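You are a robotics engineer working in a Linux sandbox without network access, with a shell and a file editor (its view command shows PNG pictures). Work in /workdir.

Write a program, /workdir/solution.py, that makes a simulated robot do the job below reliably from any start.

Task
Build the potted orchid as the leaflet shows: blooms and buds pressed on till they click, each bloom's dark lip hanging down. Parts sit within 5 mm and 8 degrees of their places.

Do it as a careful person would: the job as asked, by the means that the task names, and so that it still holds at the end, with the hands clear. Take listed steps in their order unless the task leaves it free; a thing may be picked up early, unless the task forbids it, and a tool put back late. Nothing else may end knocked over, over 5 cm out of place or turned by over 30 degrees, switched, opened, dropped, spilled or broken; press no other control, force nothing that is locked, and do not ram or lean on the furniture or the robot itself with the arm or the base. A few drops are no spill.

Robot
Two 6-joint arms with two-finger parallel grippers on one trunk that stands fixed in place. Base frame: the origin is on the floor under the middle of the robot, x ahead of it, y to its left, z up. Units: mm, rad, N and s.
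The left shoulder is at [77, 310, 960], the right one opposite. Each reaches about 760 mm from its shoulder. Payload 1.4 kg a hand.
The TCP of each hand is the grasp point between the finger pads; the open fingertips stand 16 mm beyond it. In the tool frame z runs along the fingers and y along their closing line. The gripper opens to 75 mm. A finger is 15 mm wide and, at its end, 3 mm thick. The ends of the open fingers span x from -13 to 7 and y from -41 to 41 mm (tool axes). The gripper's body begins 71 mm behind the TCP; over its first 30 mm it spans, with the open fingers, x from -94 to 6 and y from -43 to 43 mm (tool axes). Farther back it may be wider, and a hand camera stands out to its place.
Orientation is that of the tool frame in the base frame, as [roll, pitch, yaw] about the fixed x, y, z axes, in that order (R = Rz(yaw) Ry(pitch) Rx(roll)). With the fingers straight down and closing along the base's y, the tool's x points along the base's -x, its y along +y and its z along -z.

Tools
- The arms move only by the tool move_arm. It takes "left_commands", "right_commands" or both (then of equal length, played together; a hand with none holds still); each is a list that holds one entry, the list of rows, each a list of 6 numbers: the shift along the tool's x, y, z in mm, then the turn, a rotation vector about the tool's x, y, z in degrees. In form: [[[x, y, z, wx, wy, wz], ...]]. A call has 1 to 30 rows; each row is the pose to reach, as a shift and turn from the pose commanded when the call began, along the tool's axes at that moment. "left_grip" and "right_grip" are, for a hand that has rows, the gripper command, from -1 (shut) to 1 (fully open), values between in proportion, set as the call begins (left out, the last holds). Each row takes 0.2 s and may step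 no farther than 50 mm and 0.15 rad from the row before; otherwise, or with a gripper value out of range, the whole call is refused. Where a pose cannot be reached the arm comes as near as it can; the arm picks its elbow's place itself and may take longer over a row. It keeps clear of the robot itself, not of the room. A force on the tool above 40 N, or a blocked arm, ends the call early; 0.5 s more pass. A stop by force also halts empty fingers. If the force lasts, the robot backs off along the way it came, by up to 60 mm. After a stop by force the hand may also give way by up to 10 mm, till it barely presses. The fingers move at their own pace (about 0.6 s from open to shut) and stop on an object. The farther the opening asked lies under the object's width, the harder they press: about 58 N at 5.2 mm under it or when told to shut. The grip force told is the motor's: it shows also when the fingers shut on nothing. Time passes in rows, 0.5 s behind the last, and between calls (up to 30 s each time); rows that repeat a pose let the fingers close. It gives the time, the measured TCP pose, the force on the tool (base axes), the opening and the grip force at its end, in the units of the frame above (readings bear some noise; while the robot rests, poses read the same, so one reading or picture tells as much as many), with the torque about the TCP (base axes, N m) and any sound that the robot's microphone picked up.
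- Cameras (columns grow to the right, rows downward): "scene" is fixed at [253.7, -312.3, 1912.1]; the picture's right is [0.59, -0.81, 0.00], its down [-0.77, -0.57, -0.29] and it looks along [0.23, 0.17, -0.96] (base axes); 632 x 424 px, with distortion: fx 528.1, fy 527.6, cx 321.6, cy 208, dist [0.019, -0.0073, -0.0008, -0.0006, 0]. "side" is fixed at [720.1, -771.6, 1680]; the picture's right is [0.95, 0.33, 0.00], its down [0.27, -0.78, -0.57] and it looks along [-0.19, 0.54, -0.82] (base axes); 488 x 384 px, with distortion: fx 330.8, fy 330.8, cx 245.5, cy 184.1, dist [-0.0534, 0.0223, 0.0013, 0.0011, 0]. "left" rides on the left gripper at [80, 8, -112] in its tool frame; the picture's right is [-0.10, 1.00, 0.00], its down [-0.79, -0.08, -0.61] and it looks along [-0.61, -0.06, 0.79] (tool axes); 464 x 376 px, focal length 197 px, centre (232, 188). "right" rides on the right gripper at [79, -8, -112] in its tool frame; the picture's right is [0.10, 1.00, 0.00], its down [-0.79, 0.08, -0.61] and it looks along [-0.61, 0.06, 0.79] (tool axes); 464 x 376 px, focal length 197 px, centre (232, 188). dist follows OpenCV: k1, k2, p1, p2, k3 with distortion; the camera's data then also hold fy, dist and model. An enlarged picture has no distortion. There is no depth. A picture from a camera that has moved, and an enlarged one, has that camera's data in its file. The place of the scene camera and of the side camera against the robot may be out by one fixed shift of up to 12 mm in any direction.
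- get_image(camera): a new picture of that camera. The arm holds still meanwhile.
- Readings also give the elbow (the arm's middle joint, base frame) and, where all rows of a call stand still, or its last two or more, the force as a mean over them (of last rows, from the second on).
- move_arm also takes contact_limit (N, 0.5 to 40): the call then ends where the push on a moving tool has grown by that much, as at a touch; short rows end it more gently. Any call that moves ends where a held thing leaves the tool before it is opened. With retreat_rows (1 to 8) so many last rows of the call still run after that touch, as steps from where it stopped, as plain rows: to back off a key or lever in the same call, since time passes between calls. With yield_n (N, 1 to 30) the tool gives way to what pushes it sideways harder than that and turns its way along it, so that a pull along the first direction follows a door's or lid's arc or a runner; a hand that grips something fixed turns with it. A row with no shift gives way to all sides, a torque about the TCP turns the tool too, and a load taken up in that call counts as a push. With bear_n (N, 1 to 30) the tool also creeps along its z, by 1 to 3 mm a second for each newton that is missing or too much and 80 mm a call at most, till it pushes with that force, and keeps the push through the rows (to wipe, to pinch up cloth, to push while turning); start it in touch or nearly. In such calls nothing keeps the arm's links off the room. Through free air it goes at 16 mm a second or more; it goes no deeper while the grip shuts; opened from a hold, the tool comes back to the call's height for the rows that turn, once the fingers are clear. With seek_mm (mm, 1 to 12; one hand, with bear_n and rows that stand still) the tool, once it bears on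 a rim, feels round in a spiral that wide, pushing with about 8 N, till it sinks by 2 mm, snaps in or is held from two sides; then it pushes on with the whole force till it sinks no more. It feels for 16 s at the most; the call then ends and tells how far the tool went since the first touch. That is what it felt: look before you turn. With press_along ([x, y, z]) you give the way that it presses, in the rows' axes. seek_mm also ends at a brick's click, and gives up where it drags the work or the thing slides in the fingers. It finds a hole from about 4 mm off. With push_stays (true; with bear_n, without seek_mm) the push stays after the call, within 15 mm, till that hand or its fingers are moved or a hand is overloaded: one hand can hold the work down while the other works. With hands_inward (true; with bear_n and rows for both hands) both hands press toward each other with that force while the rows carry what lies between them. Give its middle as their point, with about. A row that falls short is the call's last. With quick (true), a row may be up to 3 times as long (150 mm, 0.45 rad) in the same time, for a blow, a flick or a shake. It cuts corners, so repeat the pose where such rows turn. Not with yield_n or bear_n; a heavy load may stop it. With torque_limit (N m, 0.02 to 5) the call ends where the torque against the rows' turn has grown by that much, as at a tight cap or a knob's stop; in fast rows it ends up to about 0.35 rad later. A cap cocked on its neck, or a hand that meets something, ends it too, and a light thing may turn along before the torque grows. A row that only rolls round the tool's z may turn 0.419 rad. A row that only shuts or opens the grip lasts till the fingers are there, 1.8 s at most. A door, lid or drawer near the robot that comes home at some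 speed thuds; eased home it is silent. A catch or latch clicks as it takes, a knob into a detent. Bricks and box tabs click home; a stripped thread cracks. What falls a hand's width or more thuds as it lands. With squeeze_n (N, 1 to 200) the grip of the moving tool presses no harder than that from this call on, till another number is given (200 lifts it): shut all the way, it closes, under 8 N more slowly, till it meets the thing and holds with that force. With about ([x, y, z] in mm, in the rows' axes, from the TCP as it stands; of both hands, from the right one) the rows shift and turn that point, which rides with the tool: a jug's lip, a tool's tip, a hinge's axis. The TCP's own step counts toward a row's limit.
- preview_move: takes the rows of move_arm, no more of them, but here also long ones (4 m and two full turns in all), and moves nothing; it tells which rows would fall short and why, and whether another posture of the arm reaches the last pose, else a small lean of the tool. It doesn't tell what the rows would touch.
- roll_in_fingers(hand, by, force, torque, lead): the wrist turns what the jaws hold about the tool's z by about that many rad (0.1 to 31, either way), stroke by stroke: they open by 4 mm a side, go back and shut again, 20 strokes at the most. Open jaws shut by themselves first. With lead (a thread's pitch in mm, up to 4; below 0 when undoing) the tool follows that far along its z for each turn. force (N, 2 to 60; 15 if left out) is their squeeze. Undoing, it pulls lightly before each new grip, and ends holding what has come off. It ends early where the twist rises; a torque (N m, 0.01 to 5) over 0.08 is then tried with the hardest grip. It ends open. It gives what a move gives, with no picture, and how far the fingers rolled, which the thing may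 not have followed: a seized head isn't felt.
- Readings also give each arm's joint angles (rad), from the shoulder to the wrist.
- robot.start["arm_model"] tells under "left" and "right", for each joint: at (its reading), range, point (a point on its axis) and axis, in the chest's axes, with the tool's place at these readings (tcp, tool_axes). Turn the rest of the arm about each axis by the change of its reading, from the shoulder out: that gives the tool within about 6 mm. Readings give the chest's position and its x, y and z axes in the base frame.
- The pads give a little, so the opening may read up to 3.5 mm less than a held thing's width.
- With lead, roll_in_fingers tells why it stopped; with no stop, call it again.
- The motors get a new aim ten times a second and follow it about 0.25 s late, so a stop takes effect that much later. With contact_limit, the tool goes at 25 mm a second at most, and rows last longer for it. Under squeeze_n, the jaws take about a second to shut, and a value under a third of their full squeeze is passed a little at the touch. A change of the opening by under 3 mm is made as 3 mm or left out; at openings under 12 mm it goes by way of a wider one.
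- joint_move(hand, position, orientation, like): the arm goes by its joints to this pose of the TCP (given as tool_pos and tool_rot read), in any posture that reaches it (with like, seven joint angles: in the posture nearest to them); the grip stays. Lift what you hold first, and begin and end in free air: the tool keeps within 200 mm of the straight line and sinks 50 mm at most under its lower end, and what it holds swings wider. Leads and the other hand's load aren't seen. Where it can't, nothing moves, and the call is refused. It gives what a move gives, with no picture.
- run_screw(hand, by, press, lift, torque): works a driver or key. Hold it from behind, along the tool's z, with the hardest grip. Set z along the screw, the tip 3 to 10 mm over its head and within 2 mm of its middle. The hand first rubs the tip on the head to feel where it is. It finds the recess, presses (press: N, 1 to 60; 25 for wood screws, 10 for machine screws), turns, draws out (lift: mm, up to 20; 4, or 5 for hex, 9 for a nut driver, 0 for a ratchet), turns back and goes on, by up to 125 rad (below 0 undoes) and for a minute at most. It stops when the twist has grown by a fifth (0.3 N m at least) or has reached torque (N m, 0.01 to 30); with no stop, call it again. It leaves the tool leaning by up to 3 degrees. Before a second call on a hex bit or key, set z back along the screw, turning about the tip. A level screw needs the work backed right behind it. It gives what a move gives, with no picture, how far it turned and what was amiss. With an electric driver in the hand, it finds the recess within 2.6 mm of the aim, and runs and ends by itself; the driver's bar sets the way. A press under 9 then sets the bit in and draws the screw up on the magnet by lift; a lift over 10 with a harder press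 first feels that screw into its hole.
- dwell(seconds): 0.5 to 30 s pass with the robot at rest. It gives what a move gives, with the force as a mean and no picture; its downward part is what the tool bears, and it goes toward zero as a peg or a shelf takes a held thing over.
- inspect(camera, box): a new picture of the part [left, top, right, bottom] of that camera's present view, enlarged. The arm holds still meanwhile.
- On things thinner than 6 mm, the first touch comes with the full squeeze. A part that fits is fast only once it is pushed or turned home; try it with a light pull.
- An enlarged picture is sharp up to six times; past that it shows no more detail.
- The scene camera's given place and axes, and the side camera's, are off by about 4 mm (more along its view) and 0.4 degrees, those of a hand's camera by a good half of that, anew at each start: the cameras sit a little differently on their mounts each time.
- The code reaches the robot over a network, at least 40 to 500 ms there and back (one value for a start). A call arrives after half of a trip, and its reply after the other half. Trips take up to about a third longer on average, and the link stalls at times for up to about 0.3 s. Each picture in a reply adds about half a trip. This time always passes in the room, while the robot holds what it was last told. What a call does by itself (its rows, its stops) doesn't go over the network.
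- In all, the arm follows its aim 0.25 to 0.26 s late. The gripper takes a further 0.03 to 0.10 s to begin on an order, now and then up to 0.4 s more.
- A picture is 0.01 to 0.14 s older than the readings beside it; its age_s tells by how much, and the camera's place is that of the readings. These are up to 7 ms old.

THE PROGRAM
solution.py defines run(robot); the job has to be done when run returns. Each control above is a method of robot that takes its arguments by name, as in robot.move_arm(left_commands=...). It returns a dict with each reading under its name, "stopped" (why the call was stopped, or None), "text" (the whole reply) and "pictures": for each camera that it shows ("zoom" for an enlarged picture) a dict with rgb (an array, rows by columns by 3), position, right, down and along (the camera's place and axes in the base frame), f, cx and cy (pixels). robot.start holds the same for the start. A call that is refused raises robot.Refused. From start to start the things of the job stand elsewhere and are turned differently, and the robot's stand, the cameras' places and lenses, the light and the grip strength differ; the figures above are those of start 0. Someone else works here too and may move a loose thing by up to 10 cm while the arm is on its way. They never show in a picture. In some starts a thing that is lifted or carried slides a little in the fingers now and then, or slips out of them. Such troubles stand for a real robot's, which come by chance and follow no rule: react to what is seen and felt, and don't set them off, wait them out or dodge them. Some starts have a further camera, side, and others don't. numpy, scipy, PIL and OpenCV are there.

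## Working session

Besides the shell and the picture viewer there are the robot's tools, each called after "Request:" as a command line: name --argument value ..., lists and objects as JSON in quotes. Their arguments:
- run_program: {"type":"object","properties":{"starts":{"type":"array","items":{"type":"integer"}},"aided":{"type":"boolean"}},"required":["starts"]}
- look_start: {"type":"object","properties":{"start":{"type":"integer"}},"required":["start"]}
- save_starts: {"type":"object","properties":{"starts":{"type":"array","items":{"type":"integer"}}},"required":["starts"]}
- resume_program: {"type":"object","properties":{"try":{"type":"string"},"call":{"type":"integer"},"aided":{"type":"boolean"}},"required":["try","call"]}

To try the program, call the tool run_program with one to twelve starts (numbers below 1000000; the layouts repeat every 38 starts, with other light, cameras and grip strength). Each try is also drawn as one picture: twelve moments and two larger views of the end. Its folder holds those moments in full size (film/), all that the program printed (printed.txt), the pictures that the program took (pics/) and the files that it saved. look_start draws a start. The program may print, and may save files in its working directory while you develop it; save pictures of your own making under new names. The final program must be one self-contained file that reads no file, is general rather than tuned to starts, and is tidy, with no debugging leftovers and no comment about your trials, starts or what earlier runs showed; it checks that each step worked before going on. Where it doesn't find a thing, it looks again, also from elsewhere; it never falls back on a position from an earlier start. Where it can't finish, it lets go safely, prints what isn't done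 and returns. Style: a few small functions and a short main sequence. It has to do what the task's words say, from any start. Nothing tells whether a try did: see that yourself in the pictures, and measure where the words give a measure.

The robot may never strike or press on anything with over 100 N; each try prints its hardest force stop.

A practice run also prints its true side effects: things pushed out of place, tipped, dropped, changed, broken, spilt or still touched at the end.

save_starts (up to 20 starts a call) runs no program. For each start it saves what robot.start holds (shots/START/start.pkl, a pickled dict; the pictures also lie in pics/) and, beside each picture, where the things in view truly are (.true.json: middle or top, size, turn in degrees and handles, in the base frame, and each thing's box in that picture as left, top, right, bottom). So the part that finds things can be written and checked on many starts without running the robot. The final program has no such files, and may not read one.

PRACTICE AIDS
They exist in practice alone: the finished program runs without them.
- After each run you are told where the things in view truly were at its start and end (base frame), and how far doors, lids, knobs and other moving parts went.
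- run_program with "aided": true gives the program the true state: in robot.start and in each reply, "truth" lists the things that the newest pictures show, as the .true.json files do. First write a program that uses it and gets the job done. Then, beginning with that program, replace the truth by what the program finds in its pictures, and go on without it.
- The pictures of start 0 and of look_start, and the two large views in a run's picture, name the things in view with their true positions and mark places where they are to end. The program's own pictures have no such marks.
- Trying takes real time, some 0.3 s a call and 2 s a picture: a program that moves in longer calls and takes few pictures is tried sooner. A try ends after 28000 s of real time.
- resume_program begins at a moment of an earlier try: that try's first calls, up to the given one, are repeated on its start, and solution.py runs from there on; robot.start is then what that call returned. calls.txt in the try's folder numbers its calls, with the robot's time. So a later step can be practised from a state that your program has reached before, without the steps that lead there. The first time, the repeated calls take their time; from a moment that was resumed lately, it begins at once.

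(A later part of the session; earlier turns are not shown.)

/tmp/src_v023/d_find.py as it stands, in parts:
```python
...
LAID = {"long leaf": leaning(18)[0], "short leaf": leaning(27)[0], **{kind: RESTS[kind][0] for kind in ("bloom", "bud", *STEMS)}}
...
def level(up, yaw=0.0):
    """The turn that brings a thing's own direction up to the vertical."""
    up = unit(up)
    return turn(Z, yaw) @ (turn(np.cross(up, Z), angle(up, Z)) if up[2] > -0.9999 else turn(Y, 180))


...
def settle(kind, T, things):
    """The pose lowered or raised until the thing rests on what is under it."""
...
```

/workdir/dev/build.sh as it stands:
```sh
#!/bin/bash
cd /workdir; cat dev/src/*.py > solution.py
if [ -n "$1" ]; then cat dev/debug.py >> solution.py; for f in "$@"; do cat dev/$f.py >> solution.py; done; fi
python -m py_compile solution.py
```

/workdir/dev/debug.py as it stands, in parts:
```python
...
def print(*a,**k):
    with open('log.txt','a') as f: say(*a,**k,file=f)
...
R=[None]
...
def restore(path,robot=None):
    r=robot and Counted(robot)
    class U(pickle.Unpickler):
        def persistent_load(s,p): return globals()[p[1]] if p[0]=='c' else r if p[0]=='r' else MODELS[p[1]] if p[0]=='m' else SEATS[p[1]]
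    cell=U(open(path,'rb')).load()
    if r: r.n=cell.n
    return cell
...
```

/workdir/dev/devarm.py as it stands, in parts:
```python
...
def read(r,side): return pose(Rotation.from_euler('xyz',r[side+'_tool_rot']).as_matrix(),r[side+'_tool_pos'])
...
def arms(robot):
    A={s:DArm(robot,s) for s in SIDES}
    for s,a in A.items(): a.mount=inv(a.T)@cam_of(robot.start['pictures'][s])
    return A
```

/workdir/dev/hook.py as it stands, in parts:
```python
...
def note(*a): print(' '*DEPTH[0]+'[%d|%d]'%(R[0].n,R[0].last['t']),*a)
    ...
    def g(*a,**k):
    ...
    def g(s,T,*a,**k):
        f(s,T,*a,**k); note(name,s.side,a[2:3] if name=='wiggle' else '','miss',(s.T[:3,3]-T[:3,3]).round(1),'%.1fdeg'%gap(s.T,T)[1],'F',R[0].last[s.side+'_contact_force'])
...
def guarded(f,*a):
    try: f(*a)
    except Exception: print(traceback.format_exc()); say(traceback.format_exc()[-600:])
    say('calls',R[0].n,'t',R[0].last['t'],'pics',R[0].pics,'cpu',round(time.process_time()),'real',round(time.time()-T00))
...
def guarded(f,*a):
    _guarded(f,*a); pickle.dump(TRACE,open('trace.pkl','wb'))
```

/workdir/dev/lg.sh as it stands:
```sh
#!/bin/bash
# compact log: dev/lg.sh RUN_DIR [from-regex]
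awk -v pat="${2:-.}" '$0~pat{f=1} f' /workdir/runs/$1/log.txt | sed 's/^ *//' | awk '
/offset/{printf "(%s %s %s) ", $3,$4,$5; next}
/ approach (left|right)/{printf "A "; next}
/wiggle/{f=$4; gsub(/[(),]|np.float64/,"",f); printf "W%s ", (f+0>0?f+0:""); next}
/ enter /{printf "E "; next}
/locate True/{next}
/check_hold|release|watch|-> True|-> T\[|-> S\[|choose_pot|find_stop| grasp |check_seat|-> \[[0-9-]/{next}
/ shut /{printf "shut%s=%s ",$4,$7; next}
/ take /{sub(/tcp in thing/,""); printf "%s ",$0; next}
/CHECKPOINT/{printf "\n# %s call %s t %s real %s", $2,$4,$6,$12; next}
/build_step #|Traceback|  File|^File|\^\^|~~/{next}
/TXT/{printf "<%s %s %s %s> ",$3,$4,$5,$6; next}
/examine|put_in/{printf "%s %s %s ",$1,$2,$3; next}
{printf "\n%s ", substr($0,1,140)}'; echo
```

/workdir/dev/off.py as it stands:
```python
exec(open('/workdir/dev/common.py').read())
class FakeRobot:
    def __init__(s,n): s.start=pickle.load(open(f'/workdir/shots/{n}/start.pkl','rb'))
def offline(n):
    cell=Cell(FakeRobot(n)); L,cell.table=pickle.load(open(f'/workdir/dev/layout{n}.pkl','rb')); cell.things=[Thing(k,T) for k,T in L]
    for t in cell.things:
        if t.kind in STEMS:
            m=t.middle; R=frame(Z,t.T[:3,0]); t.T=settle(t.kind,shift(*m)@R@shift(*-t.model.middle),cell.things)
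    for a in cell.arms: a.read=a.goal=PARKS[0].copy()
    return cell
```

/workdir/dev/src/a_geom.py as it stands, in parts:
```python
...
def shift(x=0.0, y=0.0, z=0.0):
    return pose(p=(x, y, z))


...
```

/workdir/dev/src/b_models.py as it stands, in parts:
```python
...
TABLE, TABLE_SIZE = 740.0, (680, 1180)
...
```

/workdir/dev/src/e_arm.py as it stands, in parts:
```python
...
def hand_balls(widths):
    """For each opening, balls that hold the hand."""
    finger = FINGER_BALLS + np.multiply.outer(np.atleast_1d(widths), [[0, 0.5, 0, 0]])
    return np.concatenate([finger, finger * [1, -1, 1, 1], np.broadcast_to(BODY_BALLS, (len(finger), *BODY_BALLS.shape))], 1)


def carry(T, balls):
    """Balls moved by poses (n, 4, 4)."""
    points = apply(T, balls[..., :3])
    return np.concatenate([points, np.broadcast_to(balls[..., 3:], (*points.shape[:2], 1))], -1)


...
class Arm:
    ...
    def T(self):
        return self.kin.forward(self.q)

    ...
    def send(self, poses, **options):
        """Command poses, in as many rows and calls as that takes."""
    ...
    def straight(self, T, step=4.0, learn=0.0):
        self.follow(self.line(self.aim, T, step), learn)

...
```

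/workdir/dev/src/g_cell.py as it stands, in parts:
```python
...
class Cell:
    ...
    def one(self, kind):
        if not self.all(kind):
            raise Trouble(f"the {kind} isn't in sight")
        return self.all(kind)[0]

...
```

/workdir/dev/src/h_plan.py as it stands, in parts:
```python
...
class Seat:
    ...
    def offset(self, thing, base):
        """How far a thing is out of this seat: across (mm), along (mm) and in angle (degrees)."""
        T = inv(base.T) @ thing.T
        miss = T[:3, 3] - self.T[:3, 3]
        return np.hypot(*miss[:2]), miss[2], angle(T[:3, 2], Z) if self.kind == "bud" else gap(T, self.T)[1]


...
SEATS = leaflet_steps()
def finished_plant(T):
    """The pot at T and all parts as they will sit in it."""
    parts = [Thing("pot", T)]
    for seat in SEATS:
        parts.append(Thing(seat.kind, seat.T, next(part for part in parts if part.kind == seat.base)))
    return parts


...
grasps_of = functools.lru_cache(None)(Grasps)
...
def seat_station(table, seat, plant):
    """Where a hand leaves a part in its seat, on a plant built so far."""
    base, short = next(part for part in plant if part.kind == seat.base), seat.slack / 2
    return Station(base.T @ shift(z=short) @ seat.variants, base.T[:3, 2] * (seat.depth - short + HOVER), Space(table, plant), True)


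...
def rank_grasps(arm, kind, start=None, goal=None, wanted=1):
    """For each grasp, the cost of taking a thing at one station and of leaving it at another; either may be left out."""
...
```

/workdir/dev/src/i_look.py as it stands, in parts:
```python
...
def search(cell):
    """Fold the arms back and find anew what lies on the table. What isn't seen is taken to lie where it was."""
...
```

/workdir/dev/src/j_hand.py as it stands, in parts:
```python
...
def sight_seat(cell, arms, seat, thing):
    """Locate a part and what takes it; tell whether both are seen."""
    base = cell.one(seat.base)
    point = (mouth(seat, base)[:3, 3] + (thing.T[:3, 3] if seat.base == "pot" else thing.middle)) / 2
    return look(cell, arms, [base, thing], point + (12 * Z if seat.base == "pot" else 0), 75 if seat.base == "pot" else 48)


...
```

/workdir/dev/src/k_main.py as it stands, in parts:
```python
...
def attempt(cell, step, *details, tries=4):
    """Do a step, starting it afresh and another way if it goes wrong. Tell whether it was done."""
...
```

View /tmp/m.png

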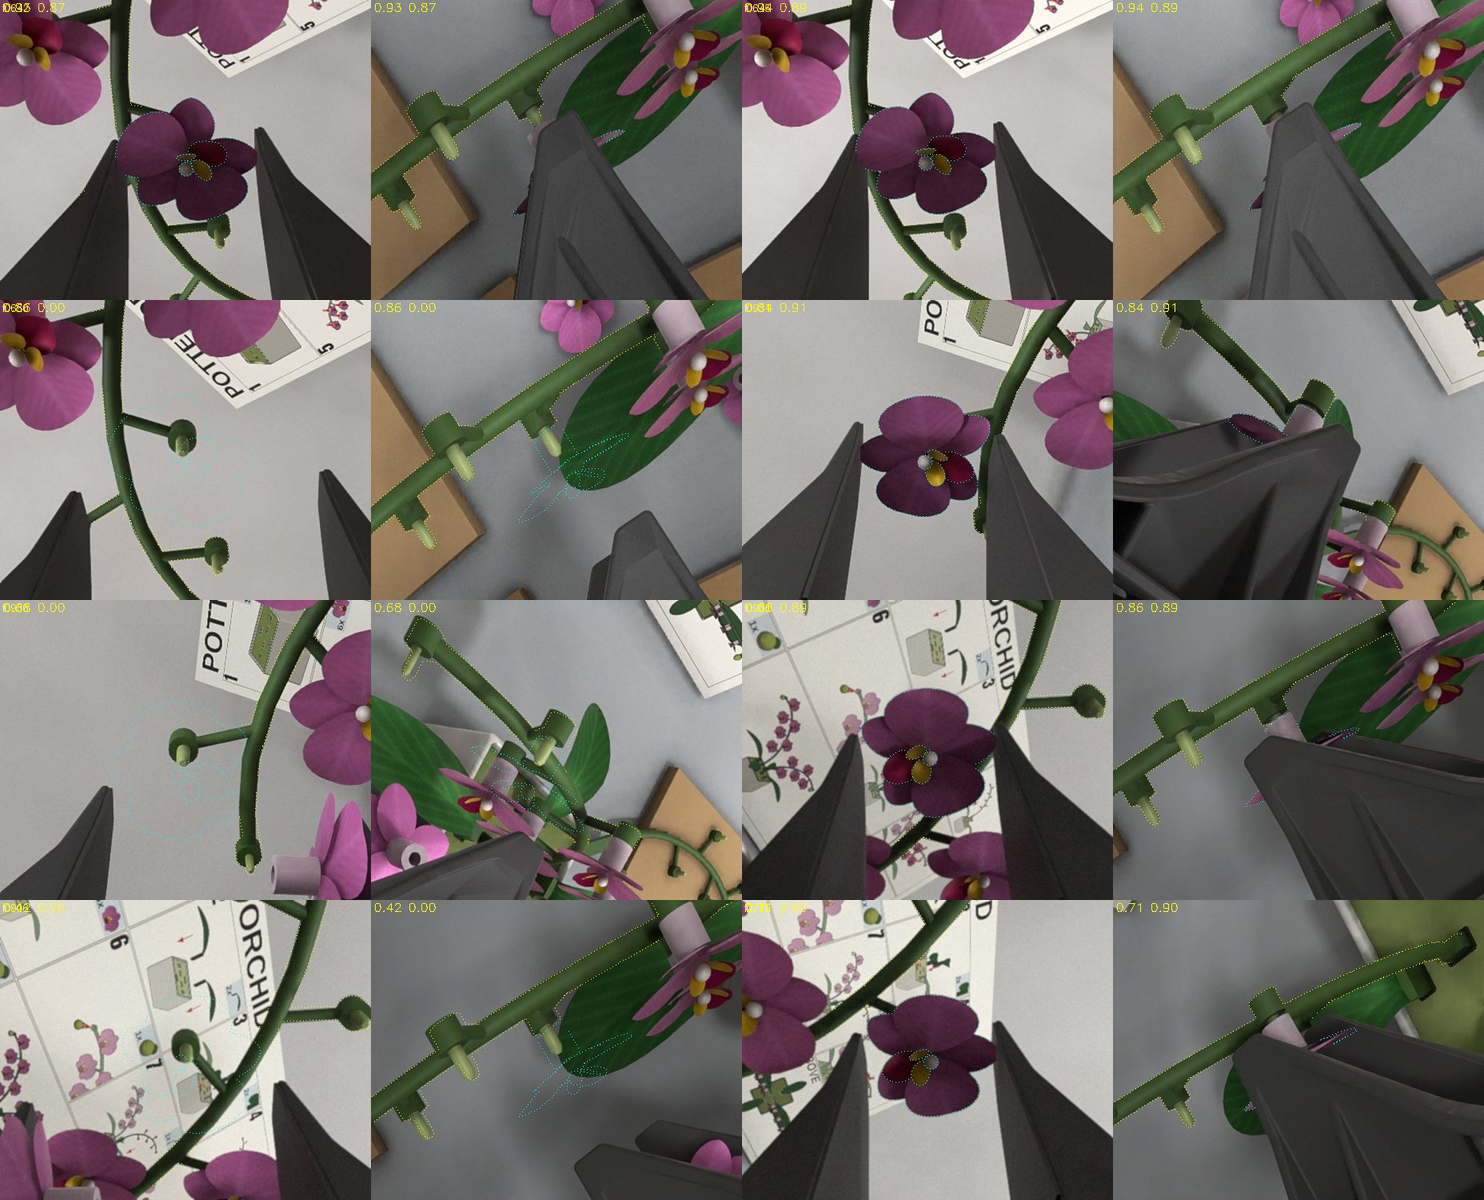

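```bash
cd /workdir && cat > dev/g4.py <<'E'
exec(open('/workdir/dev/off.py').read())
cell=offline(3)
for x,y in [(470,-60),(500,-90),(500,-45),(500,0),(525,-75),(525,-30),(548,-45)]:
    plant=finished_plant(shift(x,y,TABLE)); print('POT',x,y)
    for i in (0,1,2,3,4,12):
        seat=SEATS[i]; goal=seat_station(cell.table,seat,plant[:i+1]); g=grasps_of(seat.kind); out=[]
        rest=settle(seat.kind,shift(500,0,0)@level(LAID[seat.kind]),[])
        balls=carry(rest@g.T,hand_balls(g.opening)); table=(balls[...,2]-balls[...,3]).min(1)>TABLE+0.5
        for arm in cell.arms:
            c=rank_grasps(arm,seat.kind,goal=goal,wanted=9999); ok=np.isfinite(c)
            out.append('%s n=%3d best %.1f | table n=%3d best %.1f'%(arm.side,ok.sum(),c.min(),(ok&table).sum(),c[table].min()))
        print('  ',i,seat.kind.ljust(11),'   '.join(out))
E
python dev/g4.py
```

```text
POT 470 -60
   0 long leaf   left n=  0 best inf | table n=  0 best inf   right n= 83 best 0.1 | table n= 81 best 0.1
   1 long leaf   left n=  0 best inf | table n=  0 best inf   right n= 26 best 0.5 | table n= 26 best 0.5
   2 short leaf  left n= 33 best 0.3 | table n= 33 best 0.3   right n= 33 best 0.3 | table n= 33 best 0.3
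   3 short leaf  left n=  0 best inf | table n=  0 best inf   right n=  7 best 1.0 | table n=  7 best 1.0
   4 tall spike  left n=719 best 0.2 | table n= 85 best 1.1   right n=762 best 0.2 | table n= 91 best 1.1
   12 short spike left n=484 best 0.2 | table n= 68 best 1.1   right n=390 best 0.2 | table n= 38 best 1.4
POT 500 -90
   0 long leaf   left n=  0 best inf | table n=  0 best inf   right n=114 best 0.3 | table n=112 best 0.3
   1 long leaf   left n=  0 best inf | table n=  0 best inf   right n= 17 best 0.8 | table n= 17 best 0.8
   2 short leaf  left n= 33 best 0.3 | table n= 33 best 0.3   right n= 33 best 0.3 | table n= 33 best 0.3
   3 short leaf  left n=  0 best inf | table n=  0 best inf   right n=  6 best 1.3 | table n=  6 best 1.3
   4 tall spike  left n=724 best 0.2 | table n=102 best 1.1   right n=793 best 0.2 | table n= 94 best 1.1
   12 short spike left n=509 best 0.2 | table n= 76 best 1.1   right n=395 best 0.2 | table n= 38 best 1.4
POT 500 -45
   0 long leaf   left n=  0 best inf | table n=  0 best inf   right n= 83 best 0.1 | table n= 81 best 0.1
   1 long leaf   left n=  0 best inf | table n=  0 best inf   right n=  7 best 1.2 | table n=  7 best 1.2
   2 short leaf  left n= 33 best 0.3 | table n= 33 best 0.3   right n= 33 best 0.3 | table n= 33 best 0.3
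   3 short leaf  left n=  0 best inf | table n=  0 best inf   right n=  1 best 2.0 | table n=  1 best 2.0
   4 tall spike  left n=764 best 0.2 | table n= 93 best 1.1   right n=802 best 0.2 | table n= 98 best 1.1
   12 short spike left n=530 best 0.2 | table n= 76 best 1.1   right n=411 best 0.2 | table n= 42 best 1.2
POT 500 0
   0 long leaf   left n=  0 best inf | table n=  0 best inf   right n= 41 best 0.1 | table n= 39 best 0.1
   1 long leaf   left n=  0 best inf | table n=  0 best inf   right n=  0 best inf | table n=  0 best inf
   2 short leaf  left n= 33 best 0.3 | table n= 33 best 0.3   right n= 33 best 0.3 | table n= 33 best 0.3
   3 short leaf  left n=  0 best inf | table n=  0 best inf   right n=  0 best inf | table n=  0 best inf
   4 tall spike  left n=746 best 0.2 | table n= 79 best 1.1   right n=801 best 0.2 | table n=103 best 1.1
   12 short spike left n=541 best 0.2 | table n= 83 best 1.1   right n=448 best 0.2 | table n= 49 best 1.1
POT 525 -75
   0 long leaf   left n=  0 best inf | table n=  0 best inf   right n=107 best 0.3 | table n=105 best 0.3
   1 long leaf   left n=  0 best inf | table n=  0 best inf   right n=  1 best 1.9 | table n=  1 best 1.9
   2 short leaf  left n= 33 best 0.3 | table n= 33 best 0.3   right n= 33 best 0.3 | table n= 33 best 0.3
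   3 short leaf  left n=  0 best inf | table n=  0 best inf   right n=  0 best inf | table n=  0 best inf
   4 tall spike  left n=772 best 0.2 | table n=109 best 1.1   right n=842 best 0.2 | table n=103 best 1.1
   12 short spike left n=524 best 0.2 | table n= 79 best 1.1   right n=429 best 0.2 | table n= 44 best 1.3
POT 525 -30
   0 long leaf   left n=  0 best inf | table n=  0 best inf   right n= 83 best 0.1 | table n= 81 best 0.1
   1 long leaf   left n=  0 best inf | table n=  0 best inf   right n=  0 best inf | table n=  0 best inf
   2 short leaf  left n= 33 best 0.3 | table n= 33 best 0.3   right n= 33 best 0.3 | table n= 33 best 0.3
   3 short leaf  left n=  0 best inf | table n=  0 best inf   right n=  0 best inf | table n=  0 best inf
   4 tall spike  left n=771 best 0.2 | table n= 97 best 1.1   right n=844 best 0.2 | table n=109 best 1.1
   12 short spike left n=567 best 0.2 | table n= 87 best 1.1   right n=443 best 0.2 | table n= 49 best 1.1
POT 548 -45
   0 long leaf   left n=  0 best inf | table n=  0 best inf   right n= 73 best 0.1 | table n= 71 best 0.1
   1 long leaf   left n=  0 best inf | table n=  0 best inf   right n=  0 best inf | table n=  0 best inf
   2 short leaf  left n= 33 best 0.3 | table n= 33 best 0.3   right n= 33 best 0.3 | table n= 33 best 0.3
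   3 short leaf  left n=  0 best inf | table n=  0 best inf   right n=  0 best inf | table n=  0 best inf
   4 tall spike  left n=772 best 0.2 | table n=108 best 1.1   right n=849 best 0.2 | table n=110 best 1.1
   12 short spike left n=563 best 0.2 | table n= 83 best 1.1   right n=480 best 0.2 | table n= 56 best 1.1
```

```bash
cd /workdir && cat > dev/x9.py <<'E'


def soften(cell,arms,seat):
    arm=arms[0]; thing=arm.held; base=cell.one(seat.base)
    for f in (6,3,1):
        arm.send([arm.command]*3,**{arm.side+'_grip':-1,'squeeze_n':f}); note('soft',f,arm.width,R[0].last[arm.side+'_grasp_force'])
        sight_seat(cell,arms,seat,thing); seat.offset(thing,base)
def unload(cell,arms,seat):
    arm=arms[0]; thing=arm.held; base=cell.one(seat.base)
    for _ in range(6):
        if seat.offset(thing,base)[1]>2.9: break
        arm.straight(shift(*base.T[:3,2]*1.5)@arm.aim,0.6); sight_seat(cell,arms,seat,thing)
MODE=[soften]
_work=work_in
def work_in(cell,arms,seat,variant):
    _work(cell,arms,seat,variant)
    if seat.base!='pot': MODE[0](cell,arms,seat)
def go_on(cell):
    for a in cell.arms: a.setbacks=[]
    for i,seat in enumerate(SEATS[5:12]):
        MODE[0]=(soften,unload)[i%2]; note('MODE',MODE[0].__name__)
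        attempt(cell,build_step,seat,tries=2)
    for seat in SEATS[12:]:
        MODE[0]=unload
        attempt(cell,build_step,seat,tries=2)
def run(robot):
    cell=restore('/workdir/runs/032_start7/c_build_step05.pkl',robot)
    guarded(go_on,cell)
E
dev/build.sh hook x9; grep CHECKPOINT runs/032_start7/log.txt | tail -4
```

```text
CHECKPOINT c_build_step04 call 497 t 1109 pics 167 cpu 103 real 787
CHECKPOINT c_build_step05 call 538 t 1194 pics 182 cpu 107 real 849
CHECKPOINT c_build_step06 call 685 t 1492 pics 248 cpu 133 real 1084
CHECKPOINT c_build_step07 call 871 t 1881 pics 334 cpu 169 real 1368
```

Request:
resume_program --try "032_start7" --call 538

```text
start 7: the program ran to its end; ended at 3106 s after 945 calls; force stops 0; side effects: orchid tall bloom0 is still touched; picture: runs/033_start7/film.png
truly, at the start (base frame, mm): orchid pot middle [573.0, -51.0, 779.0], turned -1.0 degrees; long orchid leaf middle [375.0, -34.0, 770.0], turned 0.0 degrees; long orchid leaf middle [273.0, 46.0, 750.0], turned 93.0 degrees; short orchid leaf middle [530.0, 123.0, 749.0], turned 109.0 degrees; short orchid leaf middle [368.0, 58.0, 762.0], turned 132.0 degrees; tall flower spike middle [597.0, 342.0, 759.0], turned -45.0 degrees; short flower spike middle [451.0, -404.0, 756.0], turned -179.0 degrees; orchid bloom middle [483.0, 8.0, 749.0], turned 92.0 degrees; orchid bloom middle [370.0, 540.0, 749.0], turned -64.0 degrees; orchid bloom middle [315.0, 176.0, 750.0], turned 114.0 degrees; orchid bloom middle [411.0, 266.0, 757.0], turned -39.0 degrees; orchid bloom middle [256.0, 338.0, 749.0], turned -29.0 degrees; orchid bloom middle [410.0, 340.0, 757.0], turned -134.0 degrees; orchid bud middle [326.0, 323.0, 755.0], turned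 -103.0 degrees; orchid bloom middle [275.0, -184.0, 749.0], turned 175.0 degrees; orchid bloom middle [461.0, -102.0, 749.0], turned -72.0 degrees
truly, at the end (base frame, mm): orchid pot middle [499.0, -80.0, 779.0], turned -91.0 degrees; long orchid leaf middle [498.0, -171.0, 818.0], turned -91.0 degrees; long orchid leaf middle [500.0, 11.0, 818.0], turned 89.0 degrees; short orchid leaf middle [434.0, -79.0, 819.0], turned 179.0 degrees; short orchid leaf middle [564.0, -81.0, 819.0], turned -1.0 degrees; tall flower spike middle [493.0, 25.0, 897.0], turned -91.0 degrees; short flower spike middle [492.0, -175.0, 882.0], turned -91.0 degrees; orchid bloom middle [426.0, -207.0, 943.0], turned 83.0 degrees; orchid bloom middle [369.0, 542.0, 749.0], turned -64.0 degrees; orchid bloom middle [482.0, -179.0, 982.0], turned -91.0 degrees; orchid bloom middle [483.0, -26.0, 893.0], turned -91.0 degrees; orchid bloom middle [481.0, 76.0, 1012.0], turned -91.0 degrees; orchid bloom middle [482.0, 52.0, 962.0], turned -90.0 degrees; orchid bud middle [478.0, 115.0, 984.0], turned 90.0 degrees; orchid bloom middle [482.0, 8.0, 936.0], turned -91.0 degrees; orchid bloom middle [482.0, -46.0, 943.0], turned -90.0 degrees
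Traceback (most recent call last):
  File "solution.py", line 2361, in guarded
    try: f(*a)
         ~^^^^
  File "solution.py", line 2409, in go_on
    attempt(cell,build_step,seat,tries=2)
    ~~~~~~~^^^^^^^^^^^^^^^^^^^^^^^^^^^^^^
  File "solution.py", line 2374, in attempt
    if time.time()-T00>LIMIT['real']: checkpoint(cell,'c_end'); raise RuntimeError('time')
                                                                ^^^^^^^^^^^^^^^^^^^^^^^^^^
RuntimeError: time

calls 1483 t 3105.9 pics 378 cpu 148 real 2721
```

```bash
cd /workdir; dev/lg.sh 033_start7 | tr '\n' '~' | sed 's/~\[[0-9|]*\] soft/ soft/g' | tr '~' '\n' | cut -c1-900 | grep -v 'recover\|^build_step\|return \|attempt\|try:'
```

```text
[538|1195] MODE soften 
# c_build_step05 call 538 t 1195 real 721[538|1195] examine left A E shut20=42.5 [549|1226] take left bloom  [ 0.6 -0.9 19.3] z [ 0.01 -0.   -1.  ] y [-0.94  0.34 -0.01] tilt 1 [551|1229] put_in left (4.3 26.9 1.8deg) A (0.9 10.9 0.3deg) W (0.5 6.3 1.5deg) W (0.5 2.4 2.6deg)  soft 6 42.8 7.4 (0.4 2.4 2.9deg)  soft 3 42.8 7.8 (0.3 2.3 2.9deg)  soft 1 42.8 5.8 (0.3 2.4 3.0deg) (0.1 3.6 4.9deg) 
[582|1290] pinch #5 bloom 0 A E <heard: snap  > shut34=25.2 (0.2 3.4 4.8deg) 
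[594|1323] -> [[right],True] cpu 1.6 (0.2 0.3 1.0deg) 
[595|1323] MODE unload 
# c_build_step06 call 595 t 1324 real 837[595|1323] examine left A E shut20=41.8 [606|1357] take left bloom  [ 1.9 -0.7 18.2] z [-0.11 -0.01 -0.99] y [-0.    1.   -0.01] tilt 6 [608|1359] put_in left (3.6 26.0 1.3deg) A (2.3 10.8 1.0deg) A (2.4 11.9 0.5deg) A (0.8 10.7 0.4deg) W (1.5 8.9 1.8deg) W (0.5 7.2 1.1deg) W (0.4 2.3 1.7deg) (0.4 2.3 1.7deg) (0.4 2.3 1.8deg) (0.3 2.4 1.7deg) (0.2 2.5 1.4deg) (0.2 2.5 1.3deg) (0.4 2.6 1.2deg) (0.5 3.8 5.2deg) 
[660|1438] pinch #6 bloom 0 A E <heard: snap  > shut34=25.6 (0.2 3.6 5.3deg) 
[673|1478] -> [[right],True] cpu 2.1 
[674|1478] locate False tall spike 0.93 [-0.2  0.8 -1.1  0.7  0.2  0. ] bloom 0.27 [-0.3  0.8  0.8  0.7  0.2  0. ] (0.2 0.6 0.6deg) 
[677|1487] MODE soften 
# c_build_step07 call 677 t 1487 real 978[677|1487] examine right A E shut20=41.8 [688|1517] take right bloom  [ 1.   0.6 18. ] z [ 0.01 -0.   -1.  ] y [-0.77 -0.64 -0.  ] tilt 1 [690|1519] put_in right (0.6 28.8 1.1deg) A (4.1 12.7 0.8deg) A (0.3 10.7 0.5deg) W (1.2 8.9 1.4deg) W (3.4 9.0 4.9deg) A (2.7 9.4 1.3deg) A (0.5 5.5 3.8deg) W (0.2 5.1 1.6deg) W (0.2 2.1 1.0deg)  soft 6 42.1 7.5 (0.2 2.0 1.4deg)  soft 3 42.1 8.2 (0.2 2.2 2.2deg)  soft 1 42.5 6.2 (0.3 2.3 2.5deg) (0.2 2.9 3.7deg) 
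[743|1612] pinch #7 bloom 0 A E <heard: snap  > shut34=25.2 (0.3 3.3 5.4deg) 
[754|1645] -> [[right],True] cpu 1.8 (1.4 1.1 7.2deg) 
[755|1645] MODE unload 
# c_build_step08 call 755 t 1645 real 1130[755|1645] examine right A E shut20=42.5 [767|1675] take right bloom  [-0.2 -0.1 19. ] z [-0. -0. -1.] y [-1. -0.  0.] tilt 2 [769|1678] put_in right (4.5 27.4 1.1deg) A (0.4 10.8 0.4deg) W (0.4 5.7 0.7deg) W (0.4 1.8 0.9deg) (0.4 1.8 0.9deg) (0.4 1.7 1.5deg) (0.4 1.7 1.2deg) (0.4 1.7 1.4deg) (0.5 1.7 1.4deg) (0.5 1.6 1.5deg) (0.2 3.2 4.4deg) 
[807|1728] pinch #8 bloom 0 A E <heard: snap  > shut34=25.2 (0.4 3.2 5.0deg) 
[821|1767] -> [[left],True] cpu 1.0 
[822|1767] locate False tall spike 0.82 [-0.2  1.7 -2.3  1.  -0.   0.2] bloom 0.21 [-1.1  1.4  1.2  1.  -0.   0.2] (0.5 0.7 0.9deg) 
[824|1774] MODE soften 
# c_build_step09 call 824 t 1774 real 1254[824|1774] examine left A E shut20=42.1 [834|1799] take left bloom  [-0.2  1.7 18.9] z [ 0.1  -0.05 -0.99] y [-0.5  -0.87 -0.  ] tilt 8 [836|1802] put_in left (5.0 30.1 1.6deg) A (0.6 10.0 0.8deg) W (0.5 5.3 0.9deg) W (0.4 1.5 0.7deg)  soft 6 42.5 7.1 (0.4 1.6 1.1deg)  soft 3 42.5 7.1 (0.4 1.4 1.2deg)  soft 1 42.5 5.9 (0.4 1.4 1.4deg) (0.1 2.8 5.5deg) 
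[866|1853] pinch #9 bloom 0 
[871|1873] locate False tall spike 0.77 [-0.3 -0.1 -1.9  0.7 -0.6  0.1] bloom 0.30 [-0.7 -0.5 -0.9  0.7 -0.6  0.2] A E <heard: snap  > shut34=25.2 (0.1 2.8 5.5deg) 
[880|1895] -> [[left],True] cpu 0.9 
[881|1895] locate False tall spike 0.76 [ 0.5  0.4 -0.4  0.3  0.1  0.4] bloom 0.26 [-0.8 -0.4  1.   0.4  0.1  0.4] (0.2 0.2 1.3deg) 
[883|1901] MODE unload 
# c_build_step10 call 883 t 1901 real 1371[883|1901] examine left A E shut20=42.5 [893|1925] take left bloom  [ 2.1  0.2 19.3] z [ 0.01 -0.   -1.  ] y [-1.   -0.   -0.01] tilt 1 [895|1928] put_in left (1.8 28.8 1.0deg) A (0.4 11.7 0.2deg) W (0.2 6.9 0.7deg) W (0.5 1.8 0.7deg) (0.5 1.8 0.7deg) (0.2 1.8 0.3deg) (0.2 1.8 0.4deg) (0.4 1.9 0.7deg) (0.4 2.4 0.6deg) (0.4 2.5 0.9deg) (0.5 3.5 5.3deg) 
[934|1985] pinch #10 bloom 0 A E <heard: snap  > shut34=25.2 (0.5 3.6 5.0deg) 
[946|2019] -> [[left],True] cpu 1.0 
[947|2019] locate False tall spike 0.79 [ 0.1 -0.2  1.3  0.3 -0.2 -0.1] bloom 0.28 [ 0.4  0.1  2.2  0.3 -0.2 -0. ] (0.1 0.6 2.3deg) 
[949|2022] MODE soften 
# c_build_step11 call 949 t 2022 real 1481[949|2022] examine left A E shut25=14.4 [959|2046] take left bud  [ 7.3 -0.7 15. ] z [-0.98  0.   -0.21] y [ 0.  1. -0.] tilt 1 [961|2049] put_in left (1.7 28.2 2.8deg) A (0.7 11.3 0.5deg) W (2.6 9.1 1.6deg) W (4.1 9.3 2.4deg) A (0.5 7.6 1.5deg) W (0.2 2.3 1.5deg)  soft 6 14.8 7.6 (0.3 2.3 1.9deg)  soft 3 14.8 7.5 (0.2 2.3 1.9deg)  soft 1 14.8 6.1 (0.3 2.1 1.7deg) (0.6 2.1 5.2deg) 
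[997|2104] pinch #11 bud 0 A E <heard: snap  > shut34=33.1 (0.6 2.1 5.5deg) 
[1007|2129] -> [[left],True] cpu 0.6 (0.6 0.1 5.4deg) 
# c_build_step12 call 1008 t 2129 real 1580[1008|2129] examine right A E shut45=5.4 [1018|2157] take right short spike  [10.7 95.7  9.8] z [-0.14 -0.39 -0.91] y [-0.94  0.33 -0.  ] tilt 26 [1020|2160] put_in right (4.2 50.5 2.9deg) A (1.1 38.6 0.5deg) W (0.8 32.3 0.5deg) W4 (0.8 23.7 0.8deg) W2 (0.7 8.7 0.7deg) W2 (0.3 0.5 0.3deg) (0.2 1.1 0.4deg) 
# c_build_step13 call 1050 t 2225 real 1689[1050|2224] examine right A E shut20=42.5 [1060|2248] take right bloom  [ 1.9  1.8 18.3] z [-0.08 -0.2  -0.98] y [-0.94  0.34  0.  ] tilt 14 [1062|2251] put_in right (2.1 27.2 2.1deg) A (1.2 10.3 0.5deg) W (0.9 7.5 1.0deg) W (1.0 2.0 1.3deg) (1.0 2.0 1.3deg) (0.7 2.2 1.0deg) (0.6 2.5 0.3deg) (0.8 2.8 0.7deg) (0.6 3.7 0.2deg) (0.3 3.3 4.2deg) 
[1097|2313] pinch #13 bloom 0 A E <heard: snap  > shut34=25.6 (0.3 2.4 4.8deg) 
[1111|2356] -> [[right],True] cpu 1.8 (1.9 -0.0 1.3deg) 
# c_build_step14 call 1112 t 2356 real 1818[1112|2356] examine right A E shut20=42.1 [1125|2393] take right bloom  [-0.8  1.1 19.6] z [ 0.09 -0.05 -0.99] y [-0.5  -0.87 -0.  ] tilt 6 [1127|2396] put_in right (1.4 27.0 0.7deg) A (1.2 12.0 0.4deg) W (1.9 9.5 1.7deg) W (0.3 2.3 1.2deg) (0.3 2.3 1.2deg) (0.3 2.4 1.0deg) (0.3 2.6 0.7deg) (0.4 3.0 0.6deg) (0.2 3.5 4.5deg) 
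[1157|2448] pinch #14 bloom 0 A E <heard: snap  > shut34=25.2 (1.6 3.0 4.4deg) 
[1168|2482] -> [[right],True] cpu 2.6 (1.5 0.2 1.3deg) 
# c_build_step15 call 1169 t 2482 real 1948[1169|2482] examine left A E shut20=42.5 [1182|2513] take left bloom  [-1.6 -0.5 19.1] z [ 0. -0. -1.] y [-0.94 -0.34 -0.  ] tilt 1 [1184|2516] put_in left (4.6 29.3 1.4deg) A (0.7 12.3 0.7deg) W (1.7 3.0 1.2deg) (1.7 3.0 1.2deg) <heard: thud  > 
[1203|2562] locate False short spike 0.30 [0.1 1.5 0.4 2.  0.1 0.2] bloom 0.02 [-0.3  1.5  5.4  2.   0.1  0.2] (17.8 -2.0 3.8deg) 
[1208|2577] locate False short spike 0.27 [-0.  0. -0.  0.  0. -0.] bloom 0.08 [ 0.  0.  0. -0. -0. -0.] 
[1208|2577] TROUBLE the bloom isn't in its seat 
[1208|2577] search [1221|2594] examine right 
[1225|2610] locate False bloom 0.05 [ 0.  0.  0. -0. -0. -0.] 
[1225|2610] TROUBLE a bloom isn't where it was 
# c_build_step16 call 1225 t 2610 real 2072[1225|2610] examine left A E shut20=42.8 [1239|2642] take left bloom  [-1.8  0.4 24.5] z [-0.11  0.04 -0.99] y [-0.2  -0.98 -0.01] tilt 29 [1241|2644] put_in left (3.1 24.2 0.7deg) A (1.8 11.9 0.5deg) A (0.4 10.0 0.4deg) W (2.0 9.1 1.1deg) W (2.8 4.7 0.9deg) W (0.2 1.5 0.9deg) (0.2 1.5 0.9deg) (0.5 1.7 0.7deg) (0.5 2.2 0.7deg) (0.3 3.2 0.7deg) (0.4 3.2 4.3deg) 
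[1279|2712] pinch #16 bloom 0 A E <heard: snap  > shut34=26.3 (0.3 3.4 6.1deg) 
[1292|2750] -> [[right],True] cpu 1.7 (0.1 0.4 2.1deg) 
# c_build_step17 call 1293 t 2751 real 2238[1293|2750] examine left A E shut20=41.8 [1306|2781] take left bloom  [-3.1 -0.8 18.3] z [-0.  0. -1.] y [-0. -1. -0.] tilt 1 [1308|2783] put_in left (5.4 30.4 1.6deg) A (1.2 11.1 0.4deg) W (3.3 3.9 0.7deg) A (4.6 17.0 1.9deg) A (2.8 10.0 0.5deg) A (1.4 11.8 0.3deg) W (3.7 3.3 0.7deg) A (0.8 11.2 0.5deg) W (2.2 4.9 0.4deg) W (3.3 -0.1 0.5deg) A (2.9 9.5 1.4deg) A (1.0 11.6 0.7deg) W (11.7 4.2 0.7deg) A (4.3 9.1 1.4deg) A (7.6 10.6 1.5deg) A (4.6 11.2 1.0deg) A (2.4 11.0 0.2deg) W (11.8 4.7 1.6deg) A (5.4 9.4 0.2deg) A (7.7 10.2 0.9deg) A (3.1 10.3 0.8deg) A (1.9 10.0 0.3deg) W (6.4 7.2 0.5deg) A (6.3 7.3 1.8deg) A (6.3 7.3 2.1deg) A (6.2 7.3 2.8deg) A (6.2 7.3 2.2deg) A (10.8 9.1 2.5deg) A (2.1 11.9 0.5deg) A (5.7 9.7 0.3deg) A (6.0 10.9 0.7deg) 
[1444|3016] TROUBLE the bloom doesn't go in 
[1445|3016] lay_down left T[373. 539. 743.] E 
[1451|3039] search [1462|3052] examine right A E shut20=41.8 [1474|3082] take right bloom  [ 4.9  3.7 28.7] z [ 0.05 -0.1  -0.99] y [-0.98 -0.17 -0.03] tilt 17 [1476|3085] put_in right 
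[1482|3103] locate False short spike 0.64 [ 1.7  2.5 -0.5 -0.1  6.3 -1.2] bloom 0.30 [ 0.  0.  0. -0. -0.  0.] (9.4 42.9 6.4deg) 
[1483|3105] TROUBLE the bloom isn't seen at its seat 
# c_end call 1483 t 3106 real 2721
if time.time()-T00>LIMIT['real']: checkpoint(cell,'c_end'); raise RuntimeError('time') 
RuntimeError: time 
 
```

```bash
cd /workdir && cat > dev/pegs.py <<'E'
"""peg displacement along its axis over a bloom step: python dev/pegs.py RUN"""
import re,sys,numpy as np
P=[None]*5+[(-38.56,114.23),(-17.52,163.92),(-71.62,157.88),(-68.49,211.59),(-114.44,184.11),(-138.1,233.82),(-177.3,207.05),None,(42.12,109.62),(25.03,160.72),(77.72,148.42),(83.5,201.95),(123.19,165.83),(160.46,183.96)]
p=None
for l in open('/workdir/runs/%s/log.txt'%sys.argv[1]):
    m=re.search(r'CHECKPOINT c_build_step(\d+)',l)
    if m: p=P[int(m[1])]; c=np.zeros(3); first=True; print('\n#',m[1],end=' ')
    if not p: continue
    m=re.search(r'locate \w+ \w+ spike ([\d.]+) \[([^\]]*)\]',l)
    if m:
        v=np.array(m[2].split(),float); d=v[:3]+np.cross(np.radians(v[3:]),[*p,8])
        c=c+d*(not first); first=False; print('(%.0f %.0f %.1f'%tuple(c),end='')
    m=re.search(r'offset ([\d.]+) ([-\d.]+)',l)
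    if m: print('|%s)'%m[2],end=' ')
    for k,s in (('wiggle','W'),('release','REL'),('pinch','P'),('thud','THUD'),(' approach','A')):
        if k in l: print(s,end=' ')
E
python dev/pegs.py 033_start7 | cut -c1-700; echo; python dev/pegs.py 032_start3 | cut -c1-500; cd runs/033_start7; ls f1[123]*.jpg | tr '\n' ' '
```

```text
# 05 A (0 0 0.0|26.9) A (0 -0 -0.7|10.9) W (-1 0 -3.0|6.3) W (-0 2 -5.1|2.4) (-0 2 -5.4|2.4) (-0 2 -5.8|2.3) (-0 2 -6.0|2.4) REL (0 2 0.9|3.6) P (-0 3 -0.1A |3.4) (-0 4 -0.0|0.3) 
# 06 A (0 0 0.0|26.0) A (-1 1 -0.4|10.8) A (0 1 -0.1|11.9) A (0 1 -0.1|10.7) W (-0 1 -4.2|8.9) W (-0 1 -7.3|7.2) W (0 1 -8.1|2.3) |2.3) (1 2 -7.5|2.3) (1 1 -6.8|2.4) (1 1 -5.5|2.5) (1 1 -3.9|2.5) (0 1 -2.6|2.6) (1 1 -1.7REL (0 1 -1.2|3.8) P (2 3 -2.7A |3.6) (1 4 -1.8(-1 2 0.6|0.6) 
# 07 A (0 0 0.0|28.8) A (1 0 -0.8|12.7) A (1 0 -1.0|10.7) W (1 1 -4.9|8.9) W (2 2 -10.6|9.0) A (1 1 -10.0|9.4) A (0 0 -3.5|5.5) W (0 1 -8.1|5.1) W (2 2 -10.5|2.1) (2 2 -11.0|2.0) (2 2 -11.2|2.2) (3 2 -11.3|2.3) REL (1 1 1.0|2.9) P (2 1 -0.1A |3.3) (3 3 -6.9|1.1) 
# 08 A (0 0 0.0|27.4) A (1 -0 -1.0|10.8) W (2 0 -2.9|5.7) W (2 1 -3.8|1.8) |1.8) (1 1 -2.8|1.7) (1 1 -2.4|1.7) (1 1 -0.5|1.7) (2 2 1.2|1.7) (2 2 2.3|1.6) (2 1 3.8REL (0 1 4.2|3.2) P (-1 0 3.7A |3.2) (-1 2 5.1(-1 2 5.8|0.7) 
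# 09 A (0 0 0.0|30.1) A (-0 -0 0.1|10.0) W (-1 -0 -1.3|5.3) W (-1 -0 -3.5|1.5) (-2 -0 -4.3|1.6) (-2 0 -4.5|1.4) (-2 0 -4.2|1.4) REL (-0 1 -3.3|2.8) P (-1 1 -4.2A |2.8) (-2 1 -3.4(-2 2 -2.4|0.2) 
# 10 A (0 0 0.0|28.8) A (1 -0 -0.5|11.7) W (-1 0 -3.5|6.9) W (-1 0 -4.3|1.8) |1.8) (-1 0 -3.1|1.8) (-1 0 -2.7|1.8) (-0 1 -1.3|1.9) (-0 0 -0.4|2.4) (-0 1 0.9|2.5) (0 1 1.7REL (0 1 2.2|3.5) P (-0 0 1.9A |3.6) (0 0 4.0(-1 1 4.6|0.6) 
# 11 A (0 0 0.0|28.2) A (0 -0 0.3|11.3) W (1 1 -5.7|9.1) W (2 1 -12.5|9.3) A (2 1 -9.6|7.6) W (2 1 -11.6|2.3) (2 0 -11.7|2.3) (2 0 -11.9|2.3) (2 0 -11.4|2.1) REL (0 -0 -4.1|2.1) P (0 -0 -2.8A |2.1) (-1 0 1.1|0.1) 
# 12 
# 13 A (0 0 0.0|27.2) A (0 -1 0.1|10.3) W (1 -0 -3.5|7.5) W (1 -0 -4.4|2.0) |2.0) (-1 1 -3.1|2.2) (-1 1 -2.6|2.5) (-1 1 -2.1|2.8) (-0 1 -1.3|3.7) REL (-0 1 -0.5|3.3) P (-0 1 -0.5A |2.4) (-0 1 -0.5|-0.0) 
# 14 A (0 0 0.0|27.0) A (1 -0 -0.8|12.0) W (2 -0 -5.3|9.5) W (2 1 -5.5|2.3) |2.3) (1 0 -4.4|2.4) (1 1 -3.4|2.6) (1 0 -3.0|3.0) REL (1 1 -2.3|3.5) P (1 1 -2.3A |3.0) (1 1 -2.3|0.2) 
# 15 A (0 0 0.0|29.3) A (0 0 -0.6|12.3) W (0 0 -0.6|3.0) |3.0) REL THUD (0 2 4.8(-0 3 2.6|-2.0) (-0 3 2.6
# 16 A (0 0 0.0|24.2) A (-0 -0 -0.3|11.9) A (-1 -1 -0.3|10.0) W (-1 -0 -4.3|9.1) W (-0 1 -6.9|4.7) W (-1 1 -9.1|1.5) |1.5) (-1 1 -7.7|1.7) (-1 1 -7.6|2.2) (-0 1 -7.6|3.2) REL (-1 1 -7.4|3.2) P (2 1 -9.2A |3.4) (2 1 -6.0|0.4) 
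# 17 A (0 0 0.0|30.4) A (1 0 -0.2|11.1) W (1 0 -0.2|3.9) A (1 1 -4.0|17.0) A (0 0 -4.1|10.0) A (1 1 -4.0|11.8) W (1 1 -4.0|3.3) A (1 1 -4.0|11.2) W (1 1 -4.0|4.9) W (1 1 -4.0|-0.1) A (1 1 -2.2|9.5) A (1 1 -2.3|11.6) W (1 1 -2.4|4.2) A (1 1 -1.2|9.1) A (1 0 0.2|10.6) A (1 1 -0.2|11.2) A (1 1 -0.2|11.0) W (0 1 -0.6|4.7) A (1 0 -0.4|9.4) A (2 0 -0.5|10.2) A (1 0 -0.3|10.3) A (1 1 -0.3|10.0) W (0 1 -1.6|7.2) A (-3 3 1.5|7.3) A (-4 3 6.6|7.3) A (-5 2 12.7|7.3) A (-5 1 16.3|7.3) A (-5 1 16.3|9.1) A (-5 1 16.3|11.9) A (-5 1 16.3|9.7) A |10.9) REL A (1 1 2.0|42.9) 


# 00 
# 01 
# 02 
# 03 
# 04 
# 05 A (0 0 0.0|26.7) A (0 0 -1.0|11.2) A (0 0 -0.9|11.3) W (-1 1 -3.1|6.7) W (0 2 -4.3|1.9) REL (0 2 -0.4|3.1) P (0 0 -0.3A |3.2) (0 2 0.6|0.2) 
# 06 A (0 0 0.0|27.9) A (-0 -0 -0.5|10.9) W (0 -0 -3.6|5.8) W (0 1 -5.6|1.7) REL (-0 1 -3.8|3.2) P (0 1 -5.1A |3.6) (1 1 -3.2|0.4) 
# 07 A (0 0 0.0|29.3) A (0 -0 -0.5|11.5) A (-0 -0 -0.4|11.2) A (-0 -0 -0.4|9.7) W (-1 -0 -2.6|6.2) W (-1 -0 -4.5|1.8) REL THUD (-0 1 -0.1(-2 2 0.2(-0 2 -1.2A (-0 -0 -0.8|29.5) A (-0 -0 -1.2|10.7) A (-0 -0 -0.8|9.8) W (0 1 -5.2|9.1) W (0 1 -3.8|1.6) REL (-0 1 -1.4|3.2) P (-0 1 -1.3A |3.3) (-0 2 0.5|0.8) 
# 08 A (0 0 0.0|26.5) A (-0 0 -0.3|11.8) A (-0 0 -0.5|11.8) W (0 0 -2.9|6.8) A (0 0 -2.3|11.0) W (1 1 -6.7|9.2) A (-0 1 -4.9|9.0) W (0 1 -8.4|9.2) W (1 1 -12.4|9.2) W (3 3 -19.8|9.5) A (-3 1 -9.8|1.6) A (-3 1 -9.2|10.8) W (-2 1 -14.3|9.4) W (-2 1 -11.8|0.5) A (-2 0 -6.5|5.0) A (-3 1 -7.0|11.8) A (-3 1 -7.2|11.3) W (-2 1 -11.6|9.3) A (-3 1 -11.9|11.1) A (-3 1 -11.6|10.7) W (-1 2 -13.6|7.9) W (-0 3 -12.8|1.7) REL (-2 2 -8.1|3.4) P (-5 2 -9.0A |3.0) (-5 1 -8.3(-3 3 -8.3|0.4) 
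# 09 A (0 0 0.0|28.2) A (-0 0 -0.2|11.5) W (0 1 -3.6|6.9) W (0 1 -6.1|1.2) REL (-0 1 -2.8|3.1) P (-2 2 -3.4A |3.2) (-3 1 -2.1|0.4) 
# 10 A (0 0 0.0|27.5) A (-0 0 -0.6|11.8) W (0 0 -3.6|7.5) W (1 1 -5.0|2.0) REL (-1 1 3.6(-3 -0 4.0|12.8) THUD (-1 -0 4.1
f1103.jpg f1112.jpg f1117.jpg f1127.jpg f1132.jpg f1137.jpg f1140.jpg f1143.jpg f1146.jpg f1149.jpg f1152.jpg f1157.jpg f1161.jpg f1169.jpg f1174.jpg f1184.jpg f1191.jpg f1195.jpg f1198.jpg f1203.jpg f1206.jpg f1208.jpg f1225.jpg f1230.jpg f1241.jpg f1248.jpg f1253.jpg f1256.jpg f1259.jpg f1262.jpg f1265.jpg f1268.jpg f1271.jpg f1274.jpg f1279.jpg f1284.jpg f1293.jpg f1297.jpg f1308.jpg f1315.jpg f1319.jpg f1322.jpg f1327.jpg f1332.jpg f1335.jpg f1338.jpg f1343.jpg f1346.jpg f1349.jpg f1354.jpg f1357.jpg f1360.jpg f1365.jpg f1370.jpg f1375.jpg f1379.jpg f1382.jpg f1387.jpg f1392.jpg f1397.jpg 
```

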